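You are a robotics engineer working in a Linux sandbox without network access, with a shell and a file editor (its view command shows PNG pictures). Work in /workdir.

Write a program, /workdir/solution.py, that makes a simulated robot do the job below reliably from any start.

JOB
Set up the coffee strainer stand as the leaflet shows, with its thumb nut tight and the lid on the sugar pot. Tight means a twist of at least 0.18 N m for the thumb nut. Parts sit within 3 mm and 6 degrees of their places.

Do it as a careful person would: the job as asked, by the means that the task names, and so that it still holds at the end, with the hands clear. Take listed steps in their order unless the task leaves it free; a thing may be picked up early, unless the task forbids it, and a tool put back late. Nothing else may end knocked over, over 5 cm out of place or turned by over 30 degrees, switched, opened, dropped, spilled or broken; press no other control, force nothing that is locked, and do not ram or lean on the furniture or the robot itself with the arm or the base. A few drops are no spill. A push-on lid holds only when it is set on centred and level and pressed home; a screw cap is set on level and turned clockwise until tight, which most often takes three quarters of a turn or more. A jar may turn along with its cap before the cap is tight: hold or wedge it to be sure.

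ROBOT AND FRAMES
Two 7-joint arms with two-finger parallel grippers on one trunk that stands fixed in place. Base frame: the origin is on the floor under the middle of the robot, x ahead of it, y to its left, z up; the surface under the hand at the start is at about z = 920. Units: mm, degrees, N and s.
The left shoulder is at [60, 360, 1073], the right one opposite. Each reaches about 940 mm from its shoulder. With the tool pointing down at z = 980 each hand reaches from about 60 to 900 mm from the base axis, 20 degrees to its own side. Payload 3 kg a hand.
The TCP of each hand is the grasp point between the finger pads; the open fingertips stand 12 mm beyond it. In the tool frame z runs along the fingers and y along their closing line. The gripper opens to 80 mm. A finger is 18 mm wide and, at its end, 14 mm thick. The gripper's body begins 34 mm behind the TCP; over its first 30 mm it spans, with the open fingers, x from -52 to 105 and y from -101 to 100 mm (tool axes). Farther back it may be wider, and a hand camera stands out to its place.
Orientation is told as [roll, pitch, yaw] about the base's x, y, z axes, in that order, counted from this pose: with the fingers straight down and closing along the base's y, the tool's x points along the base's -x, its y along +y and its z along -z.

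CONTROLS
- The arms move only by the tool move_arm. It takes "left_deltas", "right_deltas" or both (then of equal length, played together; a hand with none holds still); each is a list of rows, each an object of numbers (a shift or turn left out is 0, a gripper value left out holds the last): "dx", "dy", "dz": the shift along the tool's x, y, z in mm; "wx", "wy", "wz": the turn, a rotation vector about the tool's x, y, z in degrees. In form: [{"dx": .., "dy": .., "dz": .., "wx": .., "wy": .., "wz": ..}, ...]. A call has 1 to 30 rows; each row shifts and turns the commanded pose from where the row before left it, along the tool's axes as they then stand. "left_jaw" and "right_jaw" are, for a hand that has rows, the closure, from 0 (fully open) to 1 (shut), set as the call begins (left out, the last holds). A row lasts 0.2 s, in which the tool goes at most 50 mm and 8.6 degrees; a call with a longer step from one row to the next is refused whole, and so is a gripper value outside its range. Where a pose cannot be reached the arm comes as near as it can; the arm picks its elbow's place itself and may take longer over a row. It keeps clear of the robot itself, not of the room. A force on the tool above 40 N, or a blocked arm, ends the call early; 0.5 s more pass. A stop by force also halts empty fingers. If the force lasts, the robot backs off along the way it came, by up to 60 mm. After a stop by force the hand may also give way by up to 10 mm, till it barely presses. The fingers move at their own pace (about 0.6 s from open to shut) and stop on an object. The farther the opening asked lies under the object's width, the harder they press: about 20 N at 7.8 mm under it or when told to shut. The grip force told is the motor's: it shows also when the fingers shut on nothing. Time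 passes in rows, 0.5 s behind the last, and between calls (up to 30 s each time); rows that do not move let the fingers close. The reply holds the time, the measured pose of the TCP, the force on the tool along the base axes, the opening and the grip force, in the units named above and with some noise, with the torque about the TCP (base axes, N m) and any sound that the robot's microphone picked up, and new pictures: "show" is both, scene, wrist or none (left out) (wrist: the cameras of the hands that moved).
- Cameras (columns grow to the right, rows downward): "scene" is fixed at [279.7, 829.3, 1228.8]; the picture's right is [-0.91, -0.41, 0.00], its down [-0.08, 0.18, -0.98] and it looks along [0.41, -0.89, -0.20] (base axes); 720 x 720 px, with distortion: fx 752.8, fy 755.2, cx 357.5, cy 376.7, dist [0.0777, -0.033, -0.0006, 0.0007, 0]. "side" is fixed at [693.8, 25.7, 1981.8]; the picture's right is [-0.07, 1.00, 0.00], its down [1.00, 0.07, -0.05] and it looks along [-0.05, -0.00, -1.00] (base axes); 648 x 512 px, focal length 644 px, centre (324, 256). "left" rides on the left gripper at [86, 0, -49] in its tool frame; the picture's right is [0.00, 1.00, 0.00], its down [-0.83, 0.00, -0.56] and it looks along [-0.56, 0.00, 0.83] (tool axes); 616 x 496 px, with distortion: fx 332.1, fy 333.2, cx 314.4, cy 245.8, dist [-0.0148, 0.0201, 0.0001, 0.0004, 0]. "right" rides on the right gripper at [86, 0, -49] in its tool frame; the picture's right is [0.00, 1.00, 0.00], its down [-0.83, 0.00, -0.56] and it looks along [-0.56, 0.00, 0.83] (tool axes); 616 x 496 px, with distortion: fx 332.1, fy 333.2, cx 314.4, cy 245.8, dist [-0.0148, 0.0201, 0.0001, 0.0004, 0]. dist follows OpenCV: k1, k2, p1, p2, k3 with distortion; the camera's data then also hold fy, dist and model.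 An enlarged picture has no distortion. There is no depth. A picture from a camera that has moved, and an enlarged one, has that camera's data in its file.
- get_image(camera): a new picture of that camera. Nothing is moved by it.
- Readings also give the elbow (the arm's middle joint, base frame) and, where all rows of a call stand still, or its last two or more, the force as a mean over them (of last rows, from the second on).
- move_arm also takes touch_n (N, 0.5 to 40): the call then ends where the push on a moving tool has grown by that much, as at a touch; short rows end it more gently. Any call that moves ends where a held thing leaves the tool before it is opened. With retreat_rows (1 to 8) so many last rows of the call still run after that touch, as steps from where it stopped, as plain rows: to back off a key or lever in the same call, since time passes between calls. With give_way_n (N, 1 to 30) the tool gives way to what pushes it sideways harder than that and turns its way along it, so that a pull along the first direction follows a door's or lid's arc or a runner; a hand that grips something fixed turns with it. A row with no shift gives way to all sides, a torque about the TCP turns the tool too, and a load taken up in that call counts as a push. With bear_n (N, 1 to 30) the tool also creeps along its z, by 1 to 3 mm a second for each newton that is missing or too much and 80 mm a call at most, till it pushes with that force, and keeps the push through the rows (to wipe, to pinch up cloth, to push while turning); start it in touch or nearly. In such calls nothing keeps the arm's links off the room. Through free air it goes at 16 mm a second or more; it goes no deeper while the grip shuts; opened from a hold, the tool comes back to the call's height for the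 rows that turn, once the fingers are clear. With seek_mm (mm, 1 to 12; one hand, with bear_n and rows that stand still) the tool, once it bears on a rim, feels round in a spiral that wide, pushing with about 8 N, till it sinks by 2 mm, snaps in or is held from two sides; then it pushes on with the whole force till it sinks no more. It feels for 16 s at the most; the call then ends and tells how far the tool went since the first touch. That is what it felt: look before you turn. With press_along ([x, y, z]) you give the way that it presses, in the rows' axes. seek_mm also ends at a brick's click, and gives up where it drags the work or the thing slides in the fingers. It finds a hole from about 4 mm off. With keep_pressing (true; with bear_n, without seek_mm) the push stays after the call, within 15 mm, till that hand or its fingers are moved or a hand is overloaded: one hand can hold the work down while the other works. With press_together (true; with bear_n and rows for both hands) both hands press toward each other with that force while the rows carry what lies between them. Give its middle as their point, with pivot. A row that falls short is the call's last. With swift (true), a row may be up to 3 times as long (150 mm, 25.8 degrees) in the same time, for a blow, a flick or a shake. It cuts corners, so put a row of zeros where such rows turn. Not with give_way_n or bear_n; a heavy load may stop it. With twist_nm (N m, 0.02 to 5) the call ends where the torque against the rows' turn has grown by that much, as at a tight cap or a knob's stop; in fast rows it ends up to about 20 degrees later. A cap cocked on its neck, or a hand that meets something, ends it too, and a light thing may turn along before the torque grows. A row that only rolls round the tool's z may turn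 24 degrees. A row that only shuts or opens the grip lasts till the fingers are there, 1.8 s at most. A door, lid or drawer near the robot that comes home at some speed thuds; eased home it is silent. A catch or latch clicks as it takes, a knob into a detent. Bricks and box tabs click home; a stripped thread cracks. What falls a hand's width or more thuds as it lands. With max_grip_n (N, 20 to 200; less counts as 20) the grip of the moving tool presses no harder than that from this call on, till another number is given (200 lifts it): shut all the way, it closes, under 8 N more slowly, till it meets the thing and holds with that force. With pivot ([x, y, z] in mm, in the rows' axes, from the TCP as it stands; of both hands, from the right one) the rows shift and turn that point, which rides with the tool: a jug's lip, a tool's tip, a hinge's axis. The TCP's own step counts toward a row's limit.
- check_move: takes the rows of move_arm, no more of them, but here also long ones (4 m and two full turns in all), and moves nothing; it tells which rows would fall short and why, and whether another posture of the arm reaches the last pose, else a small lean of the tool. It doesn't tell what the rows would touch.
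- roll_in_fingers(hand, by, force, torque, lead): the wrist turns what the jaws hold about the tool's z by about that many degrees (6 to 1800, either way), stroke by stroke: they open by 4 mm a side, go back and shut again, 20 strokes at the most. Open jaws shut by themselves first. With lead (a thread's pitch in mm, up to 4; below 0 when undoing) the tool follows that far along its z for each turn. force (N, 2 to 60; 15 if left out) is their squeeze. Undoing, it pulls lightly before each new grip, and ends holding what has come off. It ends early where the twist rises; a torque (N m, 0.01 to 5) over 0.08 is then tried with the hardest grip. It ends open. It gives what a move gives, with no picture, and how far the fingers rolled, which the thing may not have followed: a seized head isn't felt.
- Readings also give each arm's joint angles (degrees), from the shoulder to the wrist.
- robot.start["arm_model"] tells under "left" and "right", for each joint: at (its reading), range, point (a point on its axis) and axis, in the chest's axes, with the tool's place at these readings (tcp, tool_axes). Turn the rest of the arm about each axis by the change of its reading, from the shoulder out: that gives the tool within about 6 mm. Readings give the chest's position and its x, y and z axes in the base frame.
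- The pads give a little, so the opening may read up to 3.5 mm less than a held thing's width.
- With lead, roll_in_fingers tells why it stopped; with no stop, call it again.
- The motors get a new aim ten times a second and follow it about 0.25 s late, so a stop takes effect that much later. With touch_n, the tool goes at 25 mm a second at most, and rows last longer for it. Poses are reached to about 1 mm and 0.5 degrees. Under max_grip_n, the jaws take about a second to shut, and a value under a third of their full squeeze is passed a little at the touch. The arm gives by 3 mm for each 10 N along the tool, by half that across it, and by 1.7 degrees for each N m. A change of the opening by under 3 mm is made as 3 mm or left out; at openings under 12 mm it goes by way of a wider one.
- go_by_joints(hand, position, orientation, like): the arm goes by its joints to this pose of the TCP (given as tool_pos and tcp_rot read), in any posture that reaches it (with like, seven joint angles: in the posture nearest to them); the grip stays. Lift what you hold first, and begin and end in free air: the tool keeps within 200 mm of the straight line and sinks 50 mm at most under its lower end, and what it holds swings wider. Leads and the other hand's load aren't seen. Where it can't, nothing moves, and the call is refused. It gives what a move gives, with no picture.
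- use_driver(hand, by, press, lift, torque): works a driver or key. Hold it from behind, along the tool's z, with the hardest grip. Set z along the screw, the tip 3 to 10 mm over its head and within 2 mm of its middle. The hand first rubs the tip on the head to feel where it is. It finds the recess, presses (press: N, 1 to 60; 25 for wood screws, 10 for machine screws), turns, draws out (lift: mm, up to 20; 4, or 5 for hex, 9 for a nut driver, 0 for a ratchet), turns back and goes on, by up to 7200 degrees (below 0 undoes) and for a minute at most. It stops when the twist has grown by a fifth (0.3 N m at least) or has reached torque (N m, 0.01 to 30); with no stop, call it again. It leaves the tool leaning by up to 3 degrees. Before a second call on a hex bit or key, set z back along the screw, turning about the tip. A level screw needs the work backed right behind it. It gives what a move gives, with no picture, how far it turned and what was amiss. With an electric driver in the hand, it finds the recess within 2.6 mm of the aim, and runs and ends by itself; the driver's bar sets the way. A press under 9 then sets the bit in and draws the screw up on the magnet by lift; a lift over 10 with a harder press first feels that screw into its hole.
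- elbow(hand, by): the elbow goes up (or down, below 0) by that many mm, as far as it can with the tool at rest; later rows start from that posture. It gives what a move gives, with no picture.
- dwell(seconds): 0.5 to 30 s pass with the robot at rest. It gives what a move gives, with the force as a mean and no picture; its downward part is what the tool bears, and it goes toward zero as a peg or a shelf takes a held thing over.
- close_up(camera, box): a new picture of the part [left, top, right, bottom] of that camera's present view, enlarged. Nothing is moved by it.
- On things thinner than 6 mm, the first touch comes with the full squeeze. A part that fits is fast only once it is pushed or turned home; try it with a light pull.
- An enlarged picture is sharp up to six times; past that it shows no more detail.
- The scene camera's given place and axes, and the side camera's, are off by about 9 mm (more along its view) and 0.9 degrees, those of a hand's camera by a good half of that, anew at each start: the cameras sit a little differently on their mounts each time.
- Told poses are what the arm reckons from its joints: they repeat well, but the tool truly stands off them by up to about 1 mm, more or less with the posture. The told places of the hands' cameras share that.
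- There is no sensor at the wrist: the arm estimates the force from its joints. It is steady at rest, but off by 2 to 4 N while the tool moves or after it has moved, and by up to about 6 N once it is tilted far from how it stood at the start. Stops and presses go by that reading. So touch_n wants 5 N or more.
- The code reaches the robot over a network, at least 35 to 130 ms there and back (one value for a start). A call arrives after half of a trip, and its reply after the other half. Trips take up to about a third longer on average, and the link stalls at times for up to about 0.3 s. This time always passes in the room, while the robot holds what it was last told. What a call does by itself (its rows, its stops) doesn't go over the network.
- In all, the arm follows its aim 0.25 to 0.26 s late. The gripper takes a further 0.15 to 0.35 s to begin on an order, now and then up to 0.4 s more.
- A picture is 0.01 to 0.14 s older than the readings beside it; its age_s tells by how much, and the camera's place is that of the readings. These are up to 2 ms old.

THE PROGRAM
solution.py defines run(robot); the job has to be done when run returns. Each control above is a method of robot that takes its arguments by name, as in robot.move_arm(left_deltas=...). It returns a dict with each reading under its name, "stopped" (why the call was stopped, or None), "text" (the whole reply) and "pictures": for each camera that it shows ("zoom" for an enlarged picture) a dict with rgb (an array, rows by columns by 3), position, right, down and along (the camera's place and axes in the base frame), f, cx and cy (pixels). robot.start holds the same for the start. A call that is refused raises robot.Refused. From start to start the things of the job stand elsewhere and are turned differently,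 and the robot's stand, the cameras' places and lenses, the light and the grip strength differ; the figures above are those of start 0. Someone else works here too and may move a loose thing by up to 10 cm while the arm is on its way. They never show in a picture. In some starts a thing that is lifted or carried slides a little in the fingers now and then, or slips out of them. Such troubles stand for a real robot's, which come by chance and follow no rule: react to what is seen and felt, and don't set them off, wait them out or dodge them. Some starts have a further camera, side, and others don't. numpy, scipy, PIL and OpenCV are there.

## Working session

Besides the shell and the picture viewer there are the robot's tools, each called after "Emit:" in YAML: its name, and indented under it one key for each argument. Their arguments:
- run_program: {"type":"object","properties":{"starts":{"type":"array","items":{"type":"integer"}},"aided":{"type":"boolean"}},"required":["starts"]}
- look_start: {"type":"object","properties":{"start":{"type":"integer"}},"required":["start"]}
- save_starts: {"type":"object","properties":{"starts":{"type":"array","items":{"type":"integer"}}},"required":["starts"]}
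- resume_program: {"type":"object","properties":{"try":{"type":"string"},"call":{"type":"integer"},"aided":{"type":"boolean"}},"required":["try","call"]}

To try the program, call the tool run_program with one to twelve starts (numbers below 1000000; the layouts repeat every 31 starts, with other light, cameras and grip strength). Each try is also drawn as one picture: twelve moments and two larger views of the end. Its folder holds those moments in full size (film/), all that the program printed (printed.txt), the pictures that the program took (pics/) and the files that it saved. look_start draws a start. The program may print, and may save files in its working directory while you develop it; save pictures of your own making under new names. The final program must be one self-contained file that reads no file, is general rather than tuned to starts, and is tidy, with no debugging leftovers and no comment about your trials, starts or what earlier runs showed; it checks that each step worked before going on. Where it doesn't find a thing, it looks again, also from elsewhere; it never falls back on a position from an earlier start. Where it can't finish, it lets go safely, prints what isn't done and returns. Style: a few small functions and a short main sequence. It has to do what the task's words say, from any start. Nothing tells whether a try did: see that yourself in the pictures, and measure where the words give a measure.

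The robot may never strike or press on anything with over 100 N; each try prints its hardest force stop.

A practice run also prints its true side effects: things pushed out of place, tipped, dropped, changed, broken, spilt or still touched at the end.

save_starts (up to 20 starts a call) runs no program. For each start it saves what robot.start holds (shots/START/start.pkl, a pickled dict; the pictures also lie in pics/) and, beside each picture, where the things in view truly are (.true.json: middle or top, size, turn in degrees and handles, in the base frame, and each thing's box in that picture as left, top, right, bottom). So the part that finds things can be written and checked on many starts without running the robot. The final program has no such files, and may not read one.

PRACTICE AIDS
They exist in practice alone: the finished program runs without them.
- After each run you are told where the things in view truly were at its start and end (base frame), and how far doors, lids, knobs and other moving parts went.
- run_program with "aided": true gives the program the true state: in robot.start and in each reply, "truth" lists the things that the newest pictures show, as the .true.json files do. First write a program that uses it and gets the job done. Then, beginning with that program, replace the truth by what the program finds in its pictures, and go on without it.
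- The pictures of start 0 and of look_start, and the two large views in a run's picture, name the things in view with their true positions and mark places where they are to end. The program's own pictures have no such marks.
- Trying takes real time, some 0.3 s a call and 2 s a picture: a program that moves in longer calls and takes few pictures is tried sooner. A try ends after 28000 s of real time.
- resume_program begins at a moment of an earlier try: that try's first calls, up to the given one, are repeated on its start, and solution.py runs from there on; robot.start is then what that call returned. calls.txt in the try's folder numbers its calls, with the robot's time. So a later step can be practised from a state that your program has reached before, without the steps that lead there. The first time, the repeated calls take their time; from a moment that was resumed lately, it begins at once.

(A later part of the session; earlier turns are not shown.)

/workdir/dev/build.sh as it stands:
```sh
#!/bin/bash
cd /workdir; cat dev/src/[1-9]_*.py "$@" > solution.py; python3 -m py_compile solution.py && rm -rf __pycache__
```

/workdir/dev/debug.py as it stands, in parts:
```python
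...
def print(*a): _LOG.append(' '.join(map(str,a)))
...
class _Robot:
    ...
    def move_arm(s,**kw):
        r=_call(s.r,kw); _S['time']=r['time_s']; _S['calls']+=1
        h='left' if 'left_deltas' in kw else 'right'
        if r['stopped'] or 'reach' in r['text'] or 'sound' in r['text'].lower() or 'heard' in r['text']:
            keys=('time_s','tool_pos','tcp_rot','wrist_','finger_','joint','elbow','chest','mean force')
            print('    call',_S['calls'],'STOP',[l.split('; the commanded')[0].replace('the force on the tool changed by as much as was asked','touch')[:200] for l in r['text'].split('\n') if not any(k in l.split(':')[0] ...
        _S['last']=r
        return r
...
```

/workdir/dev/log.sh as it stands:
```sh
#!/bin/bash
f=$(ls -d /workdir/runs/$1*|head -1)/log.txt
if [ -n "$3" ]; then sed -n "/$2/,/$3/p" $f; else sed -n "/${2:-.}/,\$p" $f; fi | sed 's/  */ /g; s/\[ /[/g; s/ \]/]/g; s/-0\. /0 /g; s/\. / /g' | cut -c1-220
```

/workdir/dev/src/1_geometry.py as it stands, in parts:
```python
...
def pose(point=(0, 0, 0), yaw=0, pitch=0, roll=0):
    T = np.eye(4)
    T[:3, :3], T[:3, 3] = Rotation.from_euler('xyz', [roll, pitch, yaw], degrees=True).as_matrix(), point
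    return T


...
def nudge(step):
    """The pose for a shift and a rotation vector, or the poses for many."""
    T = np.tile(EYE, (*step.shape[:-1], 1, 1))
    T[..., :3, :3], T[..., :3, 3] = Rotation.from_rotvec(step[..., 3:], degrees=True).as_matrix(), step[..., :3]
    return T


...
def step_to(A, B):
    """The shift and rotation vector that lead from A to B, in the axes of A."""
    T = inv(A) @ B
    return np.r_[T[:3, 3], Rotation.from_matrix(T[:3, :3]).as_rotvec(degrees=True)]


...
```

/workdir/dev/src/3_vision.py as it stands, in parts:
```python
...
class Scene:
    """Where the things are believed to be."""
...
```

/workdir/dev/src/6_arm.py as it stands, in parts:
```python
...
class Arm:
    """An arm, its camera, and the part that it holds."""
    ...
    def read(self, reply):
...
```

```bash
cd /workdir; dev/log.sh 052 | grep -E '^ c |strokes|twist' | head -150; cat dev/debug.py
```

```text
 strokes left [-360 -15 0.] (270, 120)
 c 308 16 miss [-0.1 -0.8 0.1] [0 -0.1 -0.1] F [0.1, -0.7, -1.1] 0.14 26.2 (array([-0.8, 0 , 12.]), -30.0)
 c 310 17 miss [0.4 -0.1 0.5] [-0.4 0.2 -0.2] F [0.1, -2.2, 0.8] -0.05 40.2 (array([-0.8, 0 , 12.]), -29.0)
 c 312 16 miss [-0.6 -0.7 -0.1] [-0.3 0 -0.] F [-0.5, -0.4, -0.6] 0.22 26.2 (array([-0.8, -2 , 12.]), -149.0)
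 c 314 17 miss [0 0.4 0.1] [0.3 -0.1 0.] F [-0.8, -2.4, -0.5] 0.02 40.2 (array([-0.8, 0 , 11.]), -149.0)
 c 316 16 miss [-0.9 -0.3 -0.4] [-0.1 0 0.3] F [-0.4, -0.6, -2.4] 0.17 26.2 (array([-0.8, -1 , 11.]), 91.0)
 c 318 17 miss [-0.3 -0.4 0.1] [0.1 0.3 0.1] F [-1.0, -2.5, -1.1] -0.14 40.2 (array([-0.8, 0 , 11.]), 92.0)
 c 320 16 miss [-0.8 -0.8 -0.1] [-0.4 0.1 0.] F [-0.1, 0.0, -1.2] 0.13 26.2 (array([-0.8, -2 , 11.]), -28.0)
 c 322 17 miss [-0.3 0.4 0.6] [-0.2 -0.1 0.1] F [-0.2, -2.1, 0.4] -0.08 40.2 (array([-0.8, 0 , 11.]), -28.0)
 c 324 16 miss [-0.9 -1 -0.3] [-0.4 -0.1 0.2] F [-0.3, -0.5, -1.0] 0.27 26.2 (array([-0.8, -1 , 11.]), -148.0)
 c 326 17 miss [-0.4 -0.4 0.2] [0.1 0.1 0.1] F [-1.5, -1.5, -0.6] -0.09 40.2 (array([-0.8, 0 , 10.]), -148.0)
 c 328 16 miss [0 -0.4 -0.4] [-0.3 -0.2 -0.1] F [0.0, 0.0, -0.4] 0.26 26.2 (array([0.2, -1 , 10.]), 93.0)
 c 330 17 miss [-0.4 0.7 -0.] [0.1 0 -0.1] F [-0.6, -2.1, 0.6] 0.1 40.2 (array([-0.8, 0 , 10.]), 93.0)
 c 332 16 miss [0 -0.6 -0.4] [-0.2 0.2 0.] F [-0.3, -1.0, -1.3] 0.17 26.2 (array([0.2, -2 , 10.]), -26.0)
 c 334 17 miss [-0.6 -0.1 0.] [-0.1 0 0.1] F [-0.8, -2.0, -0.4] -0.11 40.2 (array([-0.8, 0 , 10.]), -26.0)
 c 336 16 miss [0.4 -0.3 -0.9] [-0.4 0 -0.3] F [0.6, -1.4, -1.3] 0.1 26.0 (array([0.2, -2 , 10.]), -145.0)
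 c 338 17 miss [-0.5 0.8 0.1] [-0.1 -0.2 -0.1] F [-1.0, -3.1, 0.5] -0.12 40.0 (array([-0.8, 0 , 9.]), -145.0)
 c 340 16 miss [0.2 -0.4 -0.6] [-0.2 -0.2 -0.] F [-0.5, -0.8, -2.6] 0.17 26.0 (array([0.2, -1 , 9.]), 96.0)
 c 342 17 miss [0.1 -0.1 -0.3] [0 0.1 0.] F [-1.3, -2.0, 0.6] 0.03 40.0 (array([0.2, 0 , 9.]), 96.0)
 c 344 16 miss [-0.5 -0.9 -0.6] [-0.3 -0.1 0.2] F [-0.2, -1.0, -0.2] -0.04 26.0 (array([-0.8, -2 , 9.]), -23.0)
 c 346 17 miss [0.1 0.5 0.6] [0 -0.2 -0.2] F [-0.6, 0.1, 0.4] -0.01 40.0 (array([-0.8, 0 , 9.]), -23.0)
 c 348 16 miss [-0.5 -1.1 -0.3] [-0.3 0 0.1] F [-0.9, 0.2, -0.5] 0.13 26.0 (array([-0.8, -2 , 9.]), -142.0)
 c 350 17 miss [0 0 0.] [0 -0.1 -0.3] F [-3.0, -1.7, 0.6] -0.1 40.0 (array([-0.8, 0 , 8.]), -142.0)
 c 352 16 miss [-0.4 0.2 -0.7] [0 -0.1 0.4] F [-0.6, -1.1, -0.9] 0.23 25.8 (array([-0.8, -1 , 8.]), 102.0)
 c 354 17 miss [-0.5 0 -0.8] [-0.1 0.2 0.3] F [-0.6, -1.3, -0.8] 0.08 40.8 (array([-0.8, 0 , 8.]), 102.0)
 c 356 16 miss [-0.1 -0.5 -0.5] [-0.1 0.2 0.1] F [-0.6, -1.0, -1.8] 0.1 25.5 (array([0.2, -2 , 8.]), -17.0)
 c 358 17 miss [-0.2 -0.1 0.3] [0.1 -0.1 0.3] F [-2.5, -2.4, -0.7] -0.1 40.5 (array([-1.8, 0 , 8.]), -16.0)
 c 360 16 miss [-0.2 -0.2 -0.9] [0 0.1 0.2] F [-0.6, -1.5, -1.1] 0.17 25.5 (array([-0.8, -1 , 8.]), -136.0)
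 c 362 17 miss [-0.6 0.9 0.5] [-0.2 0 -0.1] F [-1.1, -0.9, -1.1] -0.15 40.5 (array([-1.8, 0 , 8.]), -135.0)
 c 364 16 miss [-0.1 -0.1 -0.8] [0 0.1 0.3] F [-0.1, -0.7, -1.7] 0.19 25.5 (array([0.2, 0 , 7.]), 105.0)
 c 366 17 miss [0.2 -0.2 -0.2] [0.1 0.1 -0.] F [-0.5, -1.5, -1.2] -0.03 40.5 (array([-0.8, 0 , 7.]), 105.0)
 c 368 16 miss [-0.5 -0.6 -0.7] [-0.3 -0.1 0.1] F [-1.0, -0.5, -0.2] -0.02 25.5 (array([-0.8, -1 , 7.]), -15.0)
 c 370 17 miss [-0.4 0.3 0.1] [0.1 0.1 -0.1] F [-0.5, -3.5, -0.7] -0.19 40.5 (array([-0.8, 0 , 7.]), -15.0)
 c 372 16 miss [-0.3 0 -0.6] [-0.1 -0.1 0.2] F [-0.2, -0.1, -0.4] 0.04 25.5 (array([-0.8, -1 , 7.]), -135.0)
 c 374 17 miss [-0.7 -0.3 -1.] [-0.1 -0.1 0.2] F [-2.1, -1.8, 0.5] 0.15 40.5 (array([-0.8, 0 , 6.]), -134.0)
 c 376 16 miss [-0.3 -0.3 -0.6] [-0.3 0.1 0.] F [-0.1, 0.1, -0.8] 0.14 25.5 (array([-0.8, -2 , 7.]), 106.0)
 c 378 17 miss [-0.2 0.1 0.5] [0.2 -0.3 -0.5] F [-0.5, -1.8, -0.3] 0.1 40.5 (array([-1.8, 0 , 6.]), 107.0)
 c 380 16 miss [0.2 -0.1 -0.1] [0 -0.1 0.2] F [0.1, 0.0, -2.2] 0.32 26.2 (array([0.2, -1 , 6.]), 61.0)
 c 382 17 miss [-0.2 0.2 0.5] [-0.2 0.3 0.1] F [-1.9, -1.5, -0.7] -0.07 40.2 (array([2.2, 0 , 6.]), 63.0)
 c 384 16 miss [-0.1 0.5 -0.3] [-0.1 -0.1 -0.1] F [-1.4, -0.3, -1.6] 0.41 26.2 (array([0.2, -1 , 6.]), 60.0)
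 c 386 17 miss [-0.2 0.4 0.] [0.2 0 0.] F [-1.1, -1.6, -0.6] -0.09 40.2 (array([-0.8, 0 , 6.]), 61.0)
 c 389 40 miss [1.3 1.7 -0.6] [-0.1 -0.2 0.2] F [-1.3, -0.5, -1.3] 0.35 26.2 (array([1.2, 0 , 6.]), 58.0)
 c 391 17 miss [0.9 1.8 -0.5] [0.2 0 0.5] F [-0.5, -1.6, -0.3] -0.14 40.2 (array([2.2, 0 , 6.]), 59.0)
 c 394 40 miss [1.6 2.1 -0.7] [-0.1 -0.2 -0.4] F [-0.2, -1.6, -0.6] 0.54 26.0 (array([1.2, 0 , 6.]), 56.0)
 c 396 17 miss [1.1 1.8 -0.4] [0.1 0.2 0.1] F [-1.5, -1.5, 0.6] 0.07 40.0 (array([2.2, 0 , 6.]), 57.0)
 c 399 40 miss [1.7 3 -0.5] [-0.1 0 -0.2] F [-0.4, -0.3, 0.3] 0.4 26.0 (array([1.2, 0 , 6.]), 54.0)
 c 401 17 miss [2 2.9 0.5] [0 0.1 0.3] F [0.0, 0.0, -0.4] -0.07 40.0 (array([2.2, 0 , 6.]), 55.0)
 c 404 40 miss [1 3.1 -0.6] [-0.2 -0.2 -0.2] F [0.0, 0.3, -1.0] 0.32 26.0 (array([1.2, 0 , 6.]), 53.0)
 c 406 17 miss [1 3.2 -0.5] [0.2 0.2 0.2] F [-0.7, -1.7, -1.1] 0.01 40.0 (array([1.2, 0 , 6.]), 54.0)
 c 409 40 miss [1.5 3 -0.4] [0.1 -0.2 -0.2] F [1.3, 0.4, -1.3] 0.4 26.0 (array([1.2, 0 , 6.]), 51.0)
 c 411 17 miss [0.9 2.8 -0.8] [0.3 0 0.4] F [-1.2, -1.2, -0.9] 0.11 40.0 (array([2.2, 0 , 6.]), 52.0)
 c 414 40 miss [1.7 3.2 0.2] [-0.1 0 -0.5] F [-0.5, -0.4, -0.2] 0.49 25.8 (array([1.2, 0 , 6.]), 50.0)
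 c 416 17 miss [1.7 3.4 1.] [-0.1 0.3 0.4] F [-1.5, -0.1, -1.0] -0.17 40.8 (array([2.2, 0 , 6.]), 51.0)
 c 418 3 miss [0.8 1.2 1.] [-0.1 -0.2 -0.2] F [0.6, -1.0, 2.3] 0.16 26.0 (array([0.2, 0 , 6.]), 50.0)
 c 419 3 miss [0.8 1.4 0.8] [0 -0.3 -0.4] F [-0.2, -1.5, 1.6] 0.12 26.0 (array([1.2, 1 , 6.]), 49.0)
 c 420 3 miss [0.8 1.2 0.7] [0.1 -0.4 0.] F [-0.2, -1.0, 1.5] 0.06 26.2 (array([1.2, 1 , 6.]), 49.0)
 c 421 3 miss [0.7 1.1 0.7] [0 0 -0.2] F [0.7, -1.9, -0.7] 0.07 26.2 (array([1.2, 0 , 6.]), 49.0)
 c 422 3 miss [0.6 1 0.6] [0 0 0.1] F [0.0, -2.0, -1.5] 0.11 26.0 (array([1.2, 0 , 6.]), 49.0)
 c 423 3 miss [0.6 1.2 0.6] [0 0 0.] F [-0.6, -2.4, -0.5] 0.12 26.0 (array([2.2, 1 , 6.]), 49.0)
 c 424 3 miss [0.6 1.1 0.6] [-0.1 0 0.1] F [0.2, -1.4, -1.4] 0.11 25.8 (array([2.2, 1 , 6.]), 49.0)
 c 425 3 miss [0.5 1.1 0.6] [-0.1 0 -0.1] F [0.2, -2.0, -0.8] 0.18 25.5 (array([2.2, 0 , 6.]), 49.0)
 c 426 3 miss [0.8 1.3 0.3] [-0.1 0 -0.3] F [-0.3, -2.1, -0.9] 0.28 25.5 (array([2.2, 1 , 6.]), 49.0)
 c 427 3 miss [0.8 1.3 0.3] [-0.1 -0.1 -0.5] F [-0.7, -1.9, -1.5] 0.44 25.8 (array([2.2, 1 , 6.]), 49.0)
 c 428 3 miss [0.8 1.4 0.2] [-0.1 -0.1 -0.3] F [-1.1, -2.1, -1.9] 0.48 26.0 (array([2.2, 1 , 6.]), 48.0)
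 c 429 3 miss [0.8 1.4 0.2] [0 -0.1 -0.1] F [-1.3, -1.0, -1.1] 0.23 26.0 (array([2.2, 1 , 6.]), 48.0)
 c 430 3 miss [0.9 1.5 0.2] [-0.1 -0.1 -0.2] F [-0.7, -1.0, -1.7] 0.26 26.2 (array([2.2, 1 , 6.]), 48.0)
 c 431 3 miss [1.2 1.7 -0.1] [0 -0.1 -0.1] F [-0.6, -1.6, -1.9] 0.18 26.2 (array([2.2, 0 , 6.]), 48.0)
 c 432 3 miss [1.2 1.7 -0.1] [0 -0.2 -0.1] F [-1.3, -0.9, -1.7] 0.18 26.2 (array([2.2, 0 , 6.]), 48.0)
 c 433 3 miss [1.2 1.7 -0.1] [-0.1 -0.2 0.1] F [-0.8, -1.8, -1.7] 0.31 26.0 (array([2.2, 0 , 6.]), 48.0)
 c 434 3 miss [1.3 1.8 -0.1] [-0.1 -0.2 -0.1] F [-0.7, -1.2, -1.6] 0.22 26.0 (array([2.2, 0 , 6.]), 48.0)
 c 435 3 miss [1.1 1.8 -0.1] [0 -0.2 0.2] F [-2.3, -1.3, -1.8] 0.1 25.5 (array([2.2, 0 , 6.]), 48.0)
 c 436 3 miss [1.3 1.9 -0.1] [-0.1 -0.2 -0.1] F [-1.2, -1.9, -1.7] 0.25 25.5 (array([2.2, 0 , 6.]), 48.0)
 c 437 3 miss [1.1 2.1 0.1] [-0.2 -0.3 -0.2] F [-1.6, -2.0, -1.1] 0.47 25.5 (array([2.2, 0 , 6.]), 47.0)
 c 438 3 miss [1.1 2.1 0.1] [-0.1 -0.3 -0.3] F [-0.8, -2.3, -0.6] 0.56 25.8 (array([2.2, 0 , 6.]), 47.0)
 c 439 3 miss [1.1 2.2 0.] [-0.2 -0.3 -0.2] F [0.3, -1.9, -0.9] 0.28 26.0 (array([2.2, 0 , 6.]), 47.0)
 c 440 3 miss [1.3 2.3 0.] [-0.2 -0.3 -0.4] F [-0.9, -2.4, -1.6] 0.4 26.0 (array([2.2, 0 , 6.]), 47.0)
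 c 441 3 miss [1.4 2.2 0.] [-0.1 -0.3 0.1] F [-0.9, -1.6, -1.4] 0.33 26.2 (array([2.2, 0 , 6.]), 47.0)
 c 442 3 miss [1.3 2.3 0.2] [-0.2 -0.3 -0.2] F [-0.3, -0.9, -0.9] 0.08 26.2 (array([2.2, 0 , 6.]), 47.0)
 c 443 3 miss [1.5 2.5 0.2] [0 -0.3 -0.] F [-1.3, -1.1, -1.2] 0.29 26.0 (array([2.2, 0 , 6.]), 47.0)
 c 444 3 miss [1.2 2.5 0.2] [0 -0.3 0.3] F [-1.3, -0.8, -1.7] 0.26 26.0 (array([2.2, 0 , 6.]), 47.0)
 c 445 3 miss [1.4 2.6 0.2] [-0.1 -0.3 0.3] F [0.7, -0.9, -1.1] 0.11 25.8 (array([2.2, 0 , 6.]), 47.0)
 c 446 3 miss [1.4 3 0.2] [-0.2 -0.3 0.1] F [0.0, -0.3, -0.5] 0.21 25.5 (array([2.2, 0 , 6.]), 47.0)
 c 447 3 miss [1.4 2.5 0.3] [-0.3 -0.2 -0.3] F [-0.6, 0.3, -0.3] 0.32 25.5 (array([2.2, -1 , 6.]), 47.0)
 c 449 13 miss [1 3 -0.4] [0.1 0 0.3] F [-0.7, -1.5, -1.5] -0.07 40.5 (array([2.2, 0 , 6.]), 47.0)
 c 451 3 miss [0.3 0.7 -0.1] [0.1 0 -0.] F [-1.0, -1.1, 0.0] 0.08 40.5 (array([2.2, 0 , 6.]), 47.0)
 c 452 3 miss [0.2 0.7 -0.5] [0.2 0.1 0.4] F [-0.6, -1.6, -0.6] -0.19 40.5 (array([2.2, 0 , 6.]), 47.0)
 c 453 3 miss [0.2 0.8 -0.4] [0.2 0.1 0.2] F [-1.0, -1.0, -0.5] -0.03 40.5 (array([2.2, 0 , 6.]), 47.0)
 c 454 3 miss [0.2 1.1 -0.1] [0.1 0.1 -0.1] F [-0.9, -1.2, -0.3] 0.11 40.5 (array([2.2, 0 , 6.]), 47.0)
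 c 455 3 miss [0.9 0.9 -0.1] [0 0.1 0.1] F [-0.8, -1.8, -0.5] 0.09 40.5 (array([2.2, 0 , 6.]), 47.0)
 c 456 3 miss [0.3 0.5 -0.5] [0.1 0.1 0.3] F [-1.0, -1.7, -0.8] 0.0 40.5 (array([2.2, 0 , 6.]), 47.0)
 c 457 3 miss [0.8 1.6 0.1] [0.2 0 0.1] F [-0.9, -3.2, -0.6] -0.11 40.5 (array([2.2, 0 , 6.]), 47.0)
 c 458 3 miss [0.6 1.5 0.] [0.2 0 -0.] F [-1.0, -2.5, 0.6] 0.13 40.5 (array([2.2, 0 , 6.]), 47.0)
 c 459 3 miss [0.6 1.7 0.1] [0.2 0 0.] F [-1.2, -2.1, -1.4] -0.12 40.5 (array([2.2, 0 , 6.]), 47.0)
 c 460 3 miss [0.6 1.4 -0.1] [0.2 0 0.1] F [-1.5, -2.3, 0.0] -0.06 40.5 (array([2.2, 0 , 6.]), 47.0)
 c 461 3 miss [0.5 1.4 -0.2] [0.3 0 0.3] F [-0.9, -2.0, -0.2] 0.02 40.5 (array([2.2, 0 , 6.]), 47.0)
 c 462 3 miss [0.5 1.5 0.] [0.1 0 0.1] F [-1.0, -2.0, -0.7] -0.04 40.5 (array([2.2, 0 , 6.]), 47.0)
 c 463 3 miss [0.5 1.4 0.1] [0.2 0 0.3] F [-0.9, -1.1, -0.6] -0.06 40.5 (array([2.2, 0 , 6.]), 47.0)
 c 464 3 miss [0.5 1.7 0.4] [0.2 -0.1 0.3] F [-1.9, -1.6, -0.7] -0.01 40.5 (array([2.2, 0 , 6.]), 47.0)
 c 465 3 miss [0.5 1.7 0.5] [0.2 -0.1 0.2] F [-2.7, -1.0, -2.0] 0.07 40.5 (array([2.2, 0 , 6.]), 47.0)
 c 466 3 miss [0.5 1.5 -0.2] [0.2 -0.1 0.3] F [-1.3, -0.7, -0.7] 0.15 40.5 (array([2.2, 0 , 6.]), 47.0)
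 c 467 3 miss [0.4 1.4 0.4] [0.2 -0.1 0.2] F [-0.7, 0.8, -0.6] 0.05 40.5 (array([2.2, 0 , 6.]), 47.0)
 c 468 3 miss [0.5 2.2 0.2] [0.1 -0.1 0.2] F [-0.8, -1.0, -1.1] 0.12 40.5 (array([2.2, 0 , 6.]), 47.0)
 c 469 3 miss [0.5 2.1 0.2] [0 -0.1 -0.] F [-0.4, -1.3, -1.5] 0.15 40.5 (array([2.2, 0 , 6.]), 47.0)
 c 470 3 miss [0.4 1.9 0.4] [0.1 -0.1 0.3] F [-0.4, -1.1, -1.9] 0.03 40.5 (array([2.2, 0 , 6.]), 47.0)
 c 471 3 miss [0.3 1.7 0.6] [0 -0.1 0.4] F [-0.5, -1.6, -0.2] 0.05 40.5 (array([2.2, 0 , 6.]), 47.0)
 c 472 3 miss [0.5 1.9 0.4] [0 -0.1 0.3] F [-0.9, -1.8, -1.2] -0.07 40.5 (array([2.2, 0 , 6.]), 47.0)
 c 473 3 miss [0.7 2.1 0.3] [0 -0.1 0.3] F [-0.8, -0.8, -0.1] 0.19 40.5 (array([2.2, 0 , 6.]), 47.0)
 c 474 3 miss [0.7 1.9 0.5] [0 -0.1 0.2] F [-1.0, -0.5, -0.5] -0.13 40.5 (array([2.2, 0 , 6.]), 47.0)
 c 475 3 miss [0.5 1.6 0.7] [-0.1 -0.1 0.3] F [-1.1, -0.3, -0.9] 0.12 40.5 (array([2.2, 0 , 6.]), 47.0)
 c 476 3 miss [0.7 2.1 0.4] [-0.1 -0.1 0.2] F [-1.8, -0.3, -1.1] 0.06 40.5 (array([2.2, 0 , 6.]), 47.0)
 c 477 3 miss [1.1 2.4 0.3] [0.2 -0.1 0.2] F [-1.3, -1.4, -1.4] 0.25 40.5 (array([2.2, 0 , 6.]), 47.0)
 c 478 3 miss [0.9 2.2 -0.3] [0.1 -0.1 0.3] F [-1.9, -0.4, -1.6] 0.18 40.5 (array([2.2, 0 , 6.]), 47.0)
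 c 479 3 miss [0.8 2.2 -0.1] [0 -0.1 -0.] F [-1.5, -0.3, -0.8] 0.14 40.5 (array([2.2, 0 , 6.]), 47.0)
 c 480 3 miss [1 2.1 0.] [0.1 -0.1 0.2] F [-1.0, -0.4, -1.3] 0.14 40.5 (array([2.2, 0 , 6.]), 47.0)
 c 482 13 miss [0.7 2.3 0.] [0.5 0.1 0.4] F [-0.2, -0.7, -1.8] 0.02 40.5 (array([2.2, 0 , 6.]), 47.0)
 twist 0.331 47.0
The nut withstands a twist of 0.33 N m.


# ================= practice-only logging
import pickle, traceback, time as _t
np.set_printoptions(suppress=True, linewidth=170, precision=1)
_REC=[]; _STATE={}; _RESUME=None; _NAME={'soapstone base':'base','square post':'post','enamel mug':'mug','sugar pot':'pot','sugar pot lid':'lid','ring arm':'ring arm','coffee strainer':'strainer','thumb nut':'nut','drip beaker':'beaker','coffee stand leaflet':'leaflet'}
_S={'time':0,'truth':{},'n':0,'calls':0}
import builtins as _b
_LOG=[]; _ALL={}
def print(*a): _LOG.append(' '.join(map(str,a)))
def _verdict():
    if 'base' not in _ALL: return ''
    b=_ALL['base']; B=pose((*b['centre'][:2],920),b['yaw']); out=[]
    want={'post':((-40,47,99),None),'mug':((-50.8,-27.9,52),200),'pot':((60,-15,45.8),None),'lid':((60,-15,76.1),None),'ring arm':((-40,0,170),0),'nut':((-40,47,185),None),'strainer':((-5.5,-24,156.5),0)}
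    for n,(p,y) in want.items():
        t=_ALL.get(n)
        if t: out.append('%s %s t%d%s'%(n[:4],np.round(apply(inv(B),np.array(t['centre']))-p).astype(int).tolist(),t['tilt'],'' if y is None else ' y%d'%wrap(t['yaw']-b['yaw']-y)))
    return ' | '.join(out).replace(', ',',')
def _call(r,kw):
    try: return r.move_arm(**kw)
    except r.Refused as e: print('  !! refused',e); raise
class _Robot:
    def __init__(s,r): s.r=r; s.start=r.start
    def __getattr__(s,k): return getattr(s.r,k)
    def move_arm(s,**kw):
        r=_call(s.r,kw); _S['time']=r['time_s']; _S['calls']+=1
        h='left' if 'left_deltas' in kw else 'right'
        if r['stopped'] or 'reach' in r['text'] or 'sound' in r['text'].lower() or 'heard' in r['text']:
            keys=('time_s','tool_pos','tcp_rot','wrist_','finger_','joint','elbow','chest','mean force')
            print('    call',_S['calls'],'STOP',[l.split('; the commanded')[0].replace('the force on the tool changed by as much as was asked','touch')[:200] for l in r['text'].split('\n') if not any(k in l.split(':')[0] for k in keys)],r[h+'_tool_pos'],r[h+'_wrist_force'],r[h+'_finger_gap'])
        _S['last']=r
        return r
    def go_by_joints(s,**kw):
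        print('  unwind'); r=s.r.go_by_joints(**kw); _S['calls']+=1; return r
    def get_image(s,camera):
        r=s.r.get_image(camera=camera); _S['pic']=r['pictures'][camera]; _S['calls']+=1
        _S['truth']={_NAME.get(t['name'],t['name']):t for t in r.get('truth',[])}; _ALL.update(_S['truth'])
        return r
_look=Arm.look
def _l(s):
    v=_look(s); v.n=len(_REC); _REC.append(dict(hand=s.hand,pic=_S['pic'],tool=s.tool,gap=s.gap,at=dict(s.scene.at),load=s.load,truth=_S['truth'],cam=s.camera,fits=[])); return v
Arm.look=_l
_measure=Eyes.measure
_MID={'base':(0,0,14),'post':(0,0,92),'mug':(11,0,29),'pot':(0,0,22.8),'lid':(0,0,14.5),'ring arm':(0,-47,7),'nut':(0,0,8),'strainer':(34.5,0,-20.5)}
def _err(name,N):
    t=_S['truth'].get(name)
    return ('err',apply(N,np.array(_MID[name],float))-t['centre'],'tilt',round(float(np.degrees(np.arccos(np.clip(N[2,2],-1,1))))),t['tilt']) if t else ()
def _m(s,name,views,slack,axes=None):
    T=s.scene.at[name]; shares=[]; fit=s.scene.fit
    def f(*a): r=fit(*a); shares.append(round(r.share,2)); return r
    s.scene.fit=f
    try: _measure(s,name,views,slack,axes)
    finally:
        del s.scene.fit
        N=s.scene.at[name]
        if views:
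            _REC[views[-1].n]['fits'].append((name,T,N,slack,axes))
            print('    v%d%s %-8s'%(views[-1].n,'*'*(len(views)>1),name),np.array(shares).tolist(),'at',N[:3,3],'moved',np.r_[N[:3,3]-T[:3,3],Rotation.from_matrix(N[:3,:3]@T[:3,:3].T).as_rotvec(degrees=True)],*_err(name,N))
Eyes.measure=_m
_settle=Scene.settle
def _st(s,name,spot,views,former=()):
    r=_settle(s,name,spot,views,former); print('  settle',name,[v.n for v in views],r,*((s.at[name][:3,3],*_err(name,s.at[name])) if r else (_ALL.get(name,{}).get('centre'),))); return r
Scene.settle=_st
_insp=Eyes.inspect
def _in(s):
    _insp(s); print('  inspect',{n:np.round(s.miss(n),1).tolist() for n in PARTS if n in s.scene.at and PARTS[n].support in s.scene.at and s.miss(n)[0]<20},len(s.seated))
Eyes.inspect=_in
def _trace(cls,name,show=lambda *a:''):
    f=getattr(cls,name)
    def g(s,*a,**k):
        print('[%d s, call %d]'%(_S['time'],_S['calls']),name,show(s,*a))
        _STATE[_S['calls']]=_STATE.get(_S['calls']) or dict(at=dict(s.scene.at),done=set(s.done),seated=list(s.eyes.seated),arms={h:(a.camera.mount,a.camera.tint,a.load,a.hold,a.origin,a.easy_joints) for h,a in s.eyes.arms.items()})
        return f(s,*a,**k)
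    setattr(cls,name,g)
_trace(Job,'carry',lambda s,n,p,sup:(n,p.hand,sup,round(float(p.cost),2),angles(p.hand,s.scene.at[n]@p.grip.tool).round().tolist(),angles(p.hand,p.goal@p.grip.tool).round().tolist(),p.goal[:3,3].round().tolist()) if p else n)
_trace(Job,'do',lambda s,n:n); _trace(Job,'put')
_do=Job.do
def _d(s,step):
    try: _do(s,step)
    except Trouble: raise
    except Exception: print('  !! Error',' / '.join(traceback.format_exc().split('\n')[-6:])); print(traceback.format_exc()); raise
Job.do=_d
_sp=stroke_plan
def stroke_plan(*a): r=_sp(*a); print('    strokes',r[0],angles(r[0],r[1].tool).round(),r[2:]); return r
_tw=Strokes.twist
def _t2(s):
    r=_tw(s); t={_NAME.get(x['name']):x for x in _S['last'].get('truth',[])}; print('    twist %.3f'%r,t.get('nut',{}).get('yaw')); return r
Strokes.twist=_t2
_aim=Arm.aim
def _a(s,goal,held=EYE):
    c=_S['calls']; _aim(s,goal,held); print('    aim',_S['calls']-c,(s.tool@held)[:3,3]-(goal@held)[:3,3],'q',_S['last'][s.hand+'_joint angles'])
Arm.aim=_a
_ti=Trouble.__init__
def _tr(s,*a): print('  !! [%d s, call %d]'%(_S['time'],_S['calls']),*a); _ti(s,*a)
Trouble.__init__=_tr
def _digest():
    import re
    out=[]
    for l in _LOG:
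        if l.startswith('  settle'):
            m=re.match(r'  settle ([a-z ]+) \[(\d+).*?\] (\w+)(.*)',l); e=re.search(r'err \[(.*)\] tilt (\d+) (\d+)',l)
            l='%s v%s '%(m[1][:4],m[2])+('e%.0f t%s/%s'%(norm(np.array(e[1].split(),float)),e[2],e[3]) if e else m[3])
        elif '!!' in l: l='\n'+re.sub(r'\d+ s, call |the |has |out of the fingers| it should be','',l.strip()[3:])[:150]
        elif l.startswith('The nut'): l='\ntwist '+l.split()[-3]
        elif l.startswith(('Not','Trouble: ref')): l='\n'+l
        else: continue
        out.append(l)
    return '; '.join(out).replace('; \n',' | ')[-1100:]
_run=run
def run(robot):
    t=_t.process_time()
    if _RESUME:
        import glob
        init=Job.__init__
        def _init(job,robot):
            init(job,robot)
            st=pickle.load(open(glob.glob('/workdir/runs/%s*/state.pkl'%_RESUME[0])[0],'rb'))[_RESUME[1]]; _S['calls']=_RESUME[1]
            job.scene.at.update(st['at']); job.done=st['done']; job.eyes.seated=st['seated']
            for h,a in job.eyes.arms.items(): a.camera.mount,a.camera.tint,a.load,a.hold,a.origin,a.easy_joints=st['arms'][h]
            _RESUME[2](job)
        Job.__init__=_init
    try: _run(_Robot(robot))
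    except Exception: _b.print(traceback.format_exc()[-900:])
    finally:
        for r in _REC: r['cam']=(r['cam'].mount,r['cam'].tint)
        pickle.dump(_STATE,open('state.pkl','wb')); pickle.dump(_REC,open('rec.pkl','wb')); open('log.txt','w').write('\n'.join(_LOG)+'\n')
        _b.print(_digest()); _b.print(_verdict(),'cpu %.0f s, %d pictures'%(_t.process_time()-t,len(_REC)))
```

```bash
cd /workdir; cat dev/src/1_geometry.py; sed -n '/^class Strokes/,/^# ------/p' dev/src_v3/6_arm.py; grep -n "def tighten" -A45 dev/src_v3/7_job.py
```

```text
"""Sets up the coffee strainer stand, with the two hand cameras as its eyes.

Every part has a simple solid model. Parts are found by colour, measured by fitting the model's edges to the
pictures, and looked at again before each grasp, in the hand, and after letting go.
Units: mm, degrees, N. A pose is a 4 x 4 matrix, in the robot's base frame unless a comment says otherwise.
"""
from collections import Counter, namedtuple
from contextlib import suppress
from itertools import product

import cv2
import numpy as np
from numpy.linalg import inv, norm
from scipy import ndimage
from scipy.spatial import ConvexHull
from scipy.spatial.transform import Rotation


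class Trouble(Exception):
    """A step did not go as planned."""


# ---------------------------------------------------------------- poses

EYE = np.eye(4)
DOWN = np.diag([-1., 1, -1, 1])  # the tool with its fingers straight down


def pose(point=(0, 0, 0), yaw=0, pitch=0, roll=0):
    T = np.eye(4)
    T[:3, :3], T[:3, 3] = Rotation.from_euler('xyz', [roll, pitch, yaw], degrees=True).as_matrix(), point
    return T


def lift(height):
    return pose((0, 0, height))


def nudge(step):
    """The pose for a shift and a rotation vector, or the poses for many."""
    T = np.tile(EYE, (*step.shape[:-1], 1, 1))
    T[..., :3, :3], T[..., :3, 3] = Rotation.from_rotvec(step[..., 3:], degrees=True).as_matrix(), step[..., :3]
    return T


def spins(count):
    return np.array([pose(yaw=360 * k / count) for k in range(count)])


def step_to(A, B):
    """The shift and rotation vector that lead from A to B, in the axes of A."""
    T = inv(A) @ B
    return np.r_[T[:3, 3], Rotation.from_matrix(T[:3, :3]).as_rotvec(degrees=True)]


def apply(T, points):
    """Points as a pose carries them, or as each of many poses does."""
    return points @ np.swapaxes(T[..., :3, :3], -1, -2) + (T[:, None, :3, 3] if T.ndim > 2 else T[:3, 3])


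def unit(v):
    return v / (norm(v, axis=-1, keepdims=True) + 1e-9)


def wrap(angle):
    return (angle + 180) % 360 - 180


# ---------------------------------------------------------------- solids

CORNERS = np.array([(1, 1), (-1, 1), (-1, -1), (1, -1)])


def spread(length, step):
    """Evenly spaced fractions of a length, at most a step apart."""
    count = int(np.ceil(length / step))
    return (np.arange(count) + .5) / max(count, 1)


class Loft:
    """A rectangle of half sizes `half`, grown by a radius, swept along z: a box, cylinder or cone.

    `rims` tells which of its two ends have an edge that shows; `cut` makes it a hollow that is open at those ends.
    """

    def __init__(self, z, radius, half=(0, 0), at=EYE, cut=False, rims=(0, 1)):
        self.z, self.radius, self.half = np.array(z, float), np.ones(2) * radius, np.array(half, float)
        self.at, self.back, self.cut, self.rims = at, inv(at), cut, rims
        self.ends = self.z + [50 * (2 * end - 1) * (cut and end in rims) for end in (0, 1)]

    def distance(self, points):
        p = apply(self.back, points)
        q, z = np.abs(p[:, :2]) - self.half, p[:, 2]
        side = norm(np.maximum(q, 0), axis=1) + np.minimum(q.max(1), 0) - np.interp(z, self.z, self.radius)
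        end = np.maximum(self.ends[0] - z, z - self.ends[1])
        return np.hypot(np.maximum(side, 0), np.maximum(end, 0)) + np.minimum(np.maximum(side, end), 0)

    def outline(self, level, step):
        """Points round the wall at a fraction of the height, and their outward normals."""
        core, quarters = [], []
        for k, (a, b) in enumerate(zip(CORNERS * self.half, np.roll(CORNERS, -1, 0) * self.half)):
            arc, side = spread(self.radius.max() * np.pi / 2, step), spread(norm(b - a), step)
            core += [a] * len(arc) + [a + (b - a) * t for t in side]
            quarters += list(k + arc) + [k + 1] * len(side)
        return self.wall(np.array(core), np.array(quarters) * np.pi / 2, level)

    def wall(self, core, angles, level):
        normals = np.c_[np.cos(angles), np.sin(angles), 0 * angles]
        z, radius = (np.interp(level, (0, 1), ends) * np.ones((len(angles), 1)) for ends in (self.z, self.radius))
        return np.c_[core, z] + normals * radius, normals

    def skin(self, step):
        rings = [self.outline(level, step)[0] for level in np.r_[0, spread(np.ptp(self.z), step), 1]]
        sizes = spread(self.half.min() + self.radius.max(), step)
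        caps = [ring * (size, size, 1) for ring in (rings[0], rings[-1]) for size in sizes]
        return apply(self.at, np.vstack(rings + caps))

    def edges(self, eye, step):
        """Points on the edges that may show from `eye`, their tangents, and a point beside each adjoining face."""
        found = []
        for end in self.rims:
            points, normals = self.outline(end, step)
            out, up = normals * (-1 if self.cut else 1), np.array([0, 0, 2 * end - 1])
            beside = points + .7 * out - .3 * up, points + .7 * up - .3 * out
            found.append((points, np.cross((0, 0, 1), normals), *beside))
        levels = spread(np.ptp(self.z), step)
        for core, angle in [] if self.cut else self.flanks(apply(self.back, eye)):
            (foot, head), (out, _) = self.wall(np.array([core] * 2), np.array([angle] * 2), np.array([[0], [1]]))
            points = foot + (head - foot) * levels[:, None]
            found.append((points, np.tile(unit(head - foot), (len(levels), 1)), points + .7 * out, points + .7 * out))
        points, tangents, *beside = (np.vstack([f[k] for f in found] + [np.zeros((0, 3))]) for k in range(4))
        return apply(self.at, points), tangents @ self.at[:3, :3].T, *(apply(self.at, p) for p in beside)

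    def flanks(self, eye):
        """Where the lengthwise edges run: where the line of sight grazes the wall, and at a box's near corner."""
        radius = self.radius[0] + (eye[2] - self.z[0]) * (self.radius[1] - self.radius[0]) / np.ptp(self.z)
        sights = [(core, eye[:2] - core) for core in np.unique(CORNERS * self.half, axis=0)]
        grazes = [(core, np.arctan2(v[1], v[0]) + side * np.arccos(radius / norm(v)))
                  for core, v in sights if abs(radius) < norm(v) for side in (1, -1)]
        if not self.half.any():
            return grazes
        corners = [(c * self.half, np.arctan2(c[1], c[0])) for c in CORNERS
                   if radius <= 2 and np.all(c * eye[:2] > self.half + radius)]
        return corners + [(core, angle) for core, angle in grazes if np.all(core * (np.cos(angle), np.sin(angle)) >= 0)]


def carve(lofts, points):
    """The signed distance of points from the solid that the lofts make up, taken in their order."""
    distance = np.full(len(points), np.inf)
    for loft in lofts:
        own = loft.distance(points)
        distance = np.maximum(distance, -own) if loft.cut else np.minimum(distance, own)
    return distance


class Thing:
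    """A solid whose `painted` lofts have a known colour, and which looks alike after each of `turns`.

    It is laid out in the pose `rest`; `falls` are the other turns in which it comes to lie on the table.
    """

    def __init__(self, colour, painted, bare=(), rest=EYE, turns=spins(1), falls=()):
        self.colour, self.painted, self.lofts = np.array(colour), painted, [*painted, *bare]
        self.rest, self.turns, self.round = rest, np.array(turns), len(turns) > 4
        self.hulls = [loft.skin(10) for loft in self.lofts if not loft.cut]
        self.low, self.high = np.vstack(self.hulls).min(0) - 1, np.vstack(self.hulls).max(0) + 1
        self.step = max(2, norm(self.high - self.low) / 40)
        self.skin = np.vstack([self.surface(loft) for loft in self.lofts if not loft.cut])
        self.patches = [self.surface(loft) for loft in painted if not loft.cut]
        self.falls = [self.lying(turn) for turn in falls]

    def surface(self, loft):
        points = loft.skin(2 * self.step)
        return points[np.abs(carve(self.lofts, points)) < .3]

    def normals(self, points):
        slopes = [carve(self.lofts, points + d) - carve(self.lofts, points - d) for d in np.eye(3) / 2]
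        return unit(np.stack(slopes, axis=1))

    def lying(self, turn):
        """The pose in which it touches the table, centred on the origin, once it is turned so."""
        points = apply(turn, self.skin)
        return pose((*-points[:, :2].mean(0), -points[:, 2].min())) @ turn

    def upright(self, T):
        """Whether the pose has it the way up that it is laid out."""
        return ((T @ self.turns)[:, 2, :3] @ self.rest[2, :3]).max() > .99

    def distance(self, points, limit):
        """The signed distance of points from the solid, or `limit` if that is less."""
        near = np.all((points > self.low - limit) & (points < self.high + limit), axis=-1)
        distance = np.full(near.shape, float(limit))
        if near.any():
            distance[near] = np.minimum(limit, carve(self.lofts, points[near]))
        return distance

    def edges(self, eye):
        points, tangents, *beside = map(np.vstack, zip(*(loft.edges(eye, self.step) for loft in self.lofts)))
        real = (np.abs(carve(self.lofts, points)) < .3) & np.all([carve(self.lofts, p) > .1 for p in beside], axis=0)
        return points[real], tangents[real]


374:    def tighten(self):
375-        scene = self.scene
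376-        for name in ('post', 'ring arm'):
377-            scene.at[name] = seat(scene, name)
378-        nut = pose((*(scene.at['nut'] + seat(scene, 'nut'))[:2, 3] / 2, seat(scene, 'nut')[2, 3] - THREAD))
379-        hand, *strokes = stroke_plan(scene, nut, self.failed['nut'])
380-        arm = self.eyes.use(hand)
381-        strokes = Strokes(arm, nut, *strokes)
382-        self.failed['nut'].append((hand, strokes.tool(strokes.high)))
383-        arm.travel(strokes.tool(strokes.high) @ lift(-ENTRY))
384-        arm.open_to(strokes.clear)
385-        if not arm.slide(strokes.tool(strokes.high, THREAD), 4, touch_n=9):
386-            raise Trouble('the fingers met something on their way to the nut')
387-        print(f'The nut withstands a twist of {strokes.run_down():.2f} N m.')
388-        arm.let_go(strokes.clear)
389-        scene.at['nut'] = seat(scene, 'nut') @ lift(-THREAD)
390-        self.eyes.inspect()
391-        if step_to(seat(scene, 'nut'), scene.at['nut'])[2] > -THREAD / 2:
392-            raise Trouble('the nut has not run down')
393-
394-    def straighten(self):
395-        """Sets the post upright, and the ring arm, which the nut has dragged round, in line with the base.
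396-
397-        If the post then leans under its load, a slight further turn wedges it in its socket.
398-        """
399-        scene, ring = self.scene, RING_SPOT[:3, 3]
400-        for turn in (0, 1.3):
401-            place = seat(scene, 'post') @ PARTS['ring arm'].seat
402-            points, shift = np.array([0 * ring, ring]), place @ pose(yaw=turn) @ inv(scene.at['ring arm'])
403-            move = first_move(scene, 'ring arm', scene.at['ring arm'])
404-            if not move or norm(apply(place, points) - apply(scene.at['ring arm'], points), axis=1).max() < 2.5:
405-                return
406-            arm = self.grasp('ring arm', move)
407-            arm.aim(shift @ arm.tool)
408-            for name in ('post', 'ring arm', 'nut', 'strainer'):
409-                scene.at[name] = shift @ scene.at[name]
410-            arm.let_go(self.opening(arm, 'ring arm', arm.tool, move.grip))
411-            self.eyes.inspect()
412-
413-
414-def run(robot):
415-    job, tries = Job(robot), Counter()
416-    while job.to_do() and tries[step := job.to_do()[0]] < TRIES:
417-        tries[step] += 1
418-        try:
419-            job.do(step)
```

```bash
cd /workdir; grep -n "def round_grips" -B2 -A12 dev/src/5_plan.py; sed -n 380,392p runs/052*/calls.txt | cut -c1-250; cat > dev/x_rows.py <<'EOF'

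def run(robot):
    np.set_printoptions(suppress=True, precision=2, linewidth=150)
    arm=Arm(robot,'left',Scene())
    def test(label,rows,**k):
        arm.read(robot.move_arm(left_deltas=[{}]*3)); a=arm.tool; want=a
        P=pose(k.get('pivot',(0,0,0)))
        for r in rows: want=want@P@nudge(np.array([r.get(x,0.) for x in ('dx','dy','dz','wx','wy','wz')],float))@inv(P)
        robot.move_arm(left_deltas=rows,**k); arm.read(robot.move_arm(left_deltas=[{}]*3))
        print(label,'want',step_to(a,want),'got',step_to(a,arm.tool))
    test('dx .054',[{'dx':.054}]*30); test('dx -.054',[{'dx':-.054}]*30)
    test('dx .04',[{'dx':.04}]*30); test('dx -.14',[{'dx':-.14}]*30); test('dx .26',[{'dx':.26}]*30)
    test('wz .04',[{'wz':.04}]*30); test('wz .14',[{'wz':.14}]*30)
    for s in (1,-1): test('turn',[{'dy':.054*s,'wx':.776*s,'wz':2.898*s}]*30)
    for s in (1,-1): test('turn0',[{'wx':.776*s,'wz':2.898*s}]*30)
    for s in (1,-1): test('pivot',[{'wx':.776*s,'wz':2.898*s}]*30,pivot=[0,0,4])
EOF
dev/build.sh dev/x_rows.py
```

```text
23-
24-
25:def round_grips(level, width, headings=(0,)):
26-    """Grips across an upright round part, with the fingertips above a level."""
27-    return [grip(pose((0, 0, above(level, tilt)), yaw), tilt, width, lean(tilt))
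28-            for yaw, tilt in product(headings, TILTS)]
29-
30-
31-def righting_grips(middle, reach, width, headings=(0,)):
32-    """Grips across a fallen round part, up to `reach` from its middle toward the end that the hand is at."""
33-    return [grip(pose((0, 0, middle + reach * np.cos(np.radians(tilt))), yaw), side * tilt, width)
34-            for yaw, side, tilt in product(headings, (1, -1), (45, 60, 75, 90, 105, 120, 135, 165))]
35-
36-
37-def post_grips():
380 716.8 s move_arm
381 717.7 s move_arm
382 721.7 s move_arm
383 722.8 s move_arm
384 726.7 s move_arm
385 727.6 s move_arm
386 731.8 s move_arm
387 732.9 s move_arm
388 739.5 s move_arm
389 742.0 s move_arm
390 743.0 s move_arm
391 747.1 s move_arm
392 748.2 s move_arm
```

Emit:
run_program:
  starts: [0]
  aided: true

```text
start 0: the program ran to its end; ended at 116 s after 39 calls; force stops 0; side effects: none; picture: runs/053_start0/film.png
truly, at the start (base frame, mm): soapstone base middle [678.0, 56.0, 934.0], turned -97.0 degrees; square post middle [568.0, 24.0, 931.0], turned 90.0 degrees; enamel mug middle [595.0, 323.0, 949.0], turned -33.0 degrees; sugar pot middle [536.0, -123.0, 943.0], turned -123.0 degrees; sugar pot lid middle [594.0, -292.0, 934.0], turned -23.0 degrees; ring arm middle [464.0, 3.0, 927.0], turned -136.0 degrees; coffee strainer middle [750.0, -218.0, 970.0], turned -81.0 degrees; thumb nut middle [517.0, 157.0, 928.0], turned -8.0 degrees; drip beaker middle [745.0, -184.0, 955.0], turned -121.0 degrees
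truly, at the end (base frame, mm): soapstone base middle [678.0, 56.0, 934.0], turned -97.0 degrees; square post middle [568.0, 24.0, 931.0], turned 90.0 degrees; enamel mug middle [595.0, 323.0, 949.0], turned -33.0 degrees; sugar pot middle [536.0, -123.0, 943.0], turned -123.0 degrees; sugar pot lid middle [594.0, -292.0, 934.0], turned -23.0 degrees; ring arm middle [464.0, 3.0, 927.0], turned -136.0 degrees; coffee strainer middle [750.0, -218.0, 970.0], turned -81.0 degrees; thumb nut middle [517.0, 157.0, 928.0], turned -8.0 degrees; drip beaker middle [745.0, -184.0, 955.0], turned -121.0 degrees
dx .054 want [1.62 0.   0.   0.   0.   0.  ] got [ 3.2 -0.5 -0.3  0.   0.   0. ]
dx -.054 want [-1.62  0.    0.    0.    0.    0.  ] got [-2.8  0.7 -0.1  0.   0.   0. ]
dx .04 want [1.2 0.  0.  0.  0.  0. ] got [0. 0. 0. 0. 0. 0.]
dx -.14 want [-4.2  0.   0.   0.   0.   0. ] got [-3.2  0.   0.2  0.   0.   0. ]
dx .26 want [7.8 0.  0.  0.  0.  0. ] got [ 8.7 -0.1  0.1  0.   0.   0. ]
wz .04 want [0.  0.  0.  0.  0.  1.2] got [0. 0. 0. 0. 0. 1.]
wz .14 want [0.  0.  0.  0.  0.  4.2] got [-0.01 -0.3   0.    0.    0.    4.6 ]
turn want [-0.97  1.06  0.26 23.28  0.   86.94] got [-1.51  2.06  0.5  23.21 -0.28 86.8 ]
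turn want [ -0.97  -1.06   0.26 -23.28  -0.   -86.94] got [ -2.38  -1.93   0.31 -23.38   0.06 -87.05]
turn0 want [ 0.    0.    0.   23.28 -0.   86.94] got [-0.15  0.52  0.   23.39  0.25 87.05]
turn0 want [ -0.    -0.     0.   -23.28  -0.   -86.94] got [  0.36  -0.06  -0.19 -23.17  -0.04 -87.21]
pivot want [-1.    1.03  0.27 23.28  0.   86.94] got [-0.65  0.56  1.   23.24 -0.2  87.22]
pivot want [ -1.    -1.03   0.27 -23.28   0.   -86.94] got [ -1.78  -1.23  -0.47 -23.38   0.09 -86.98]
```

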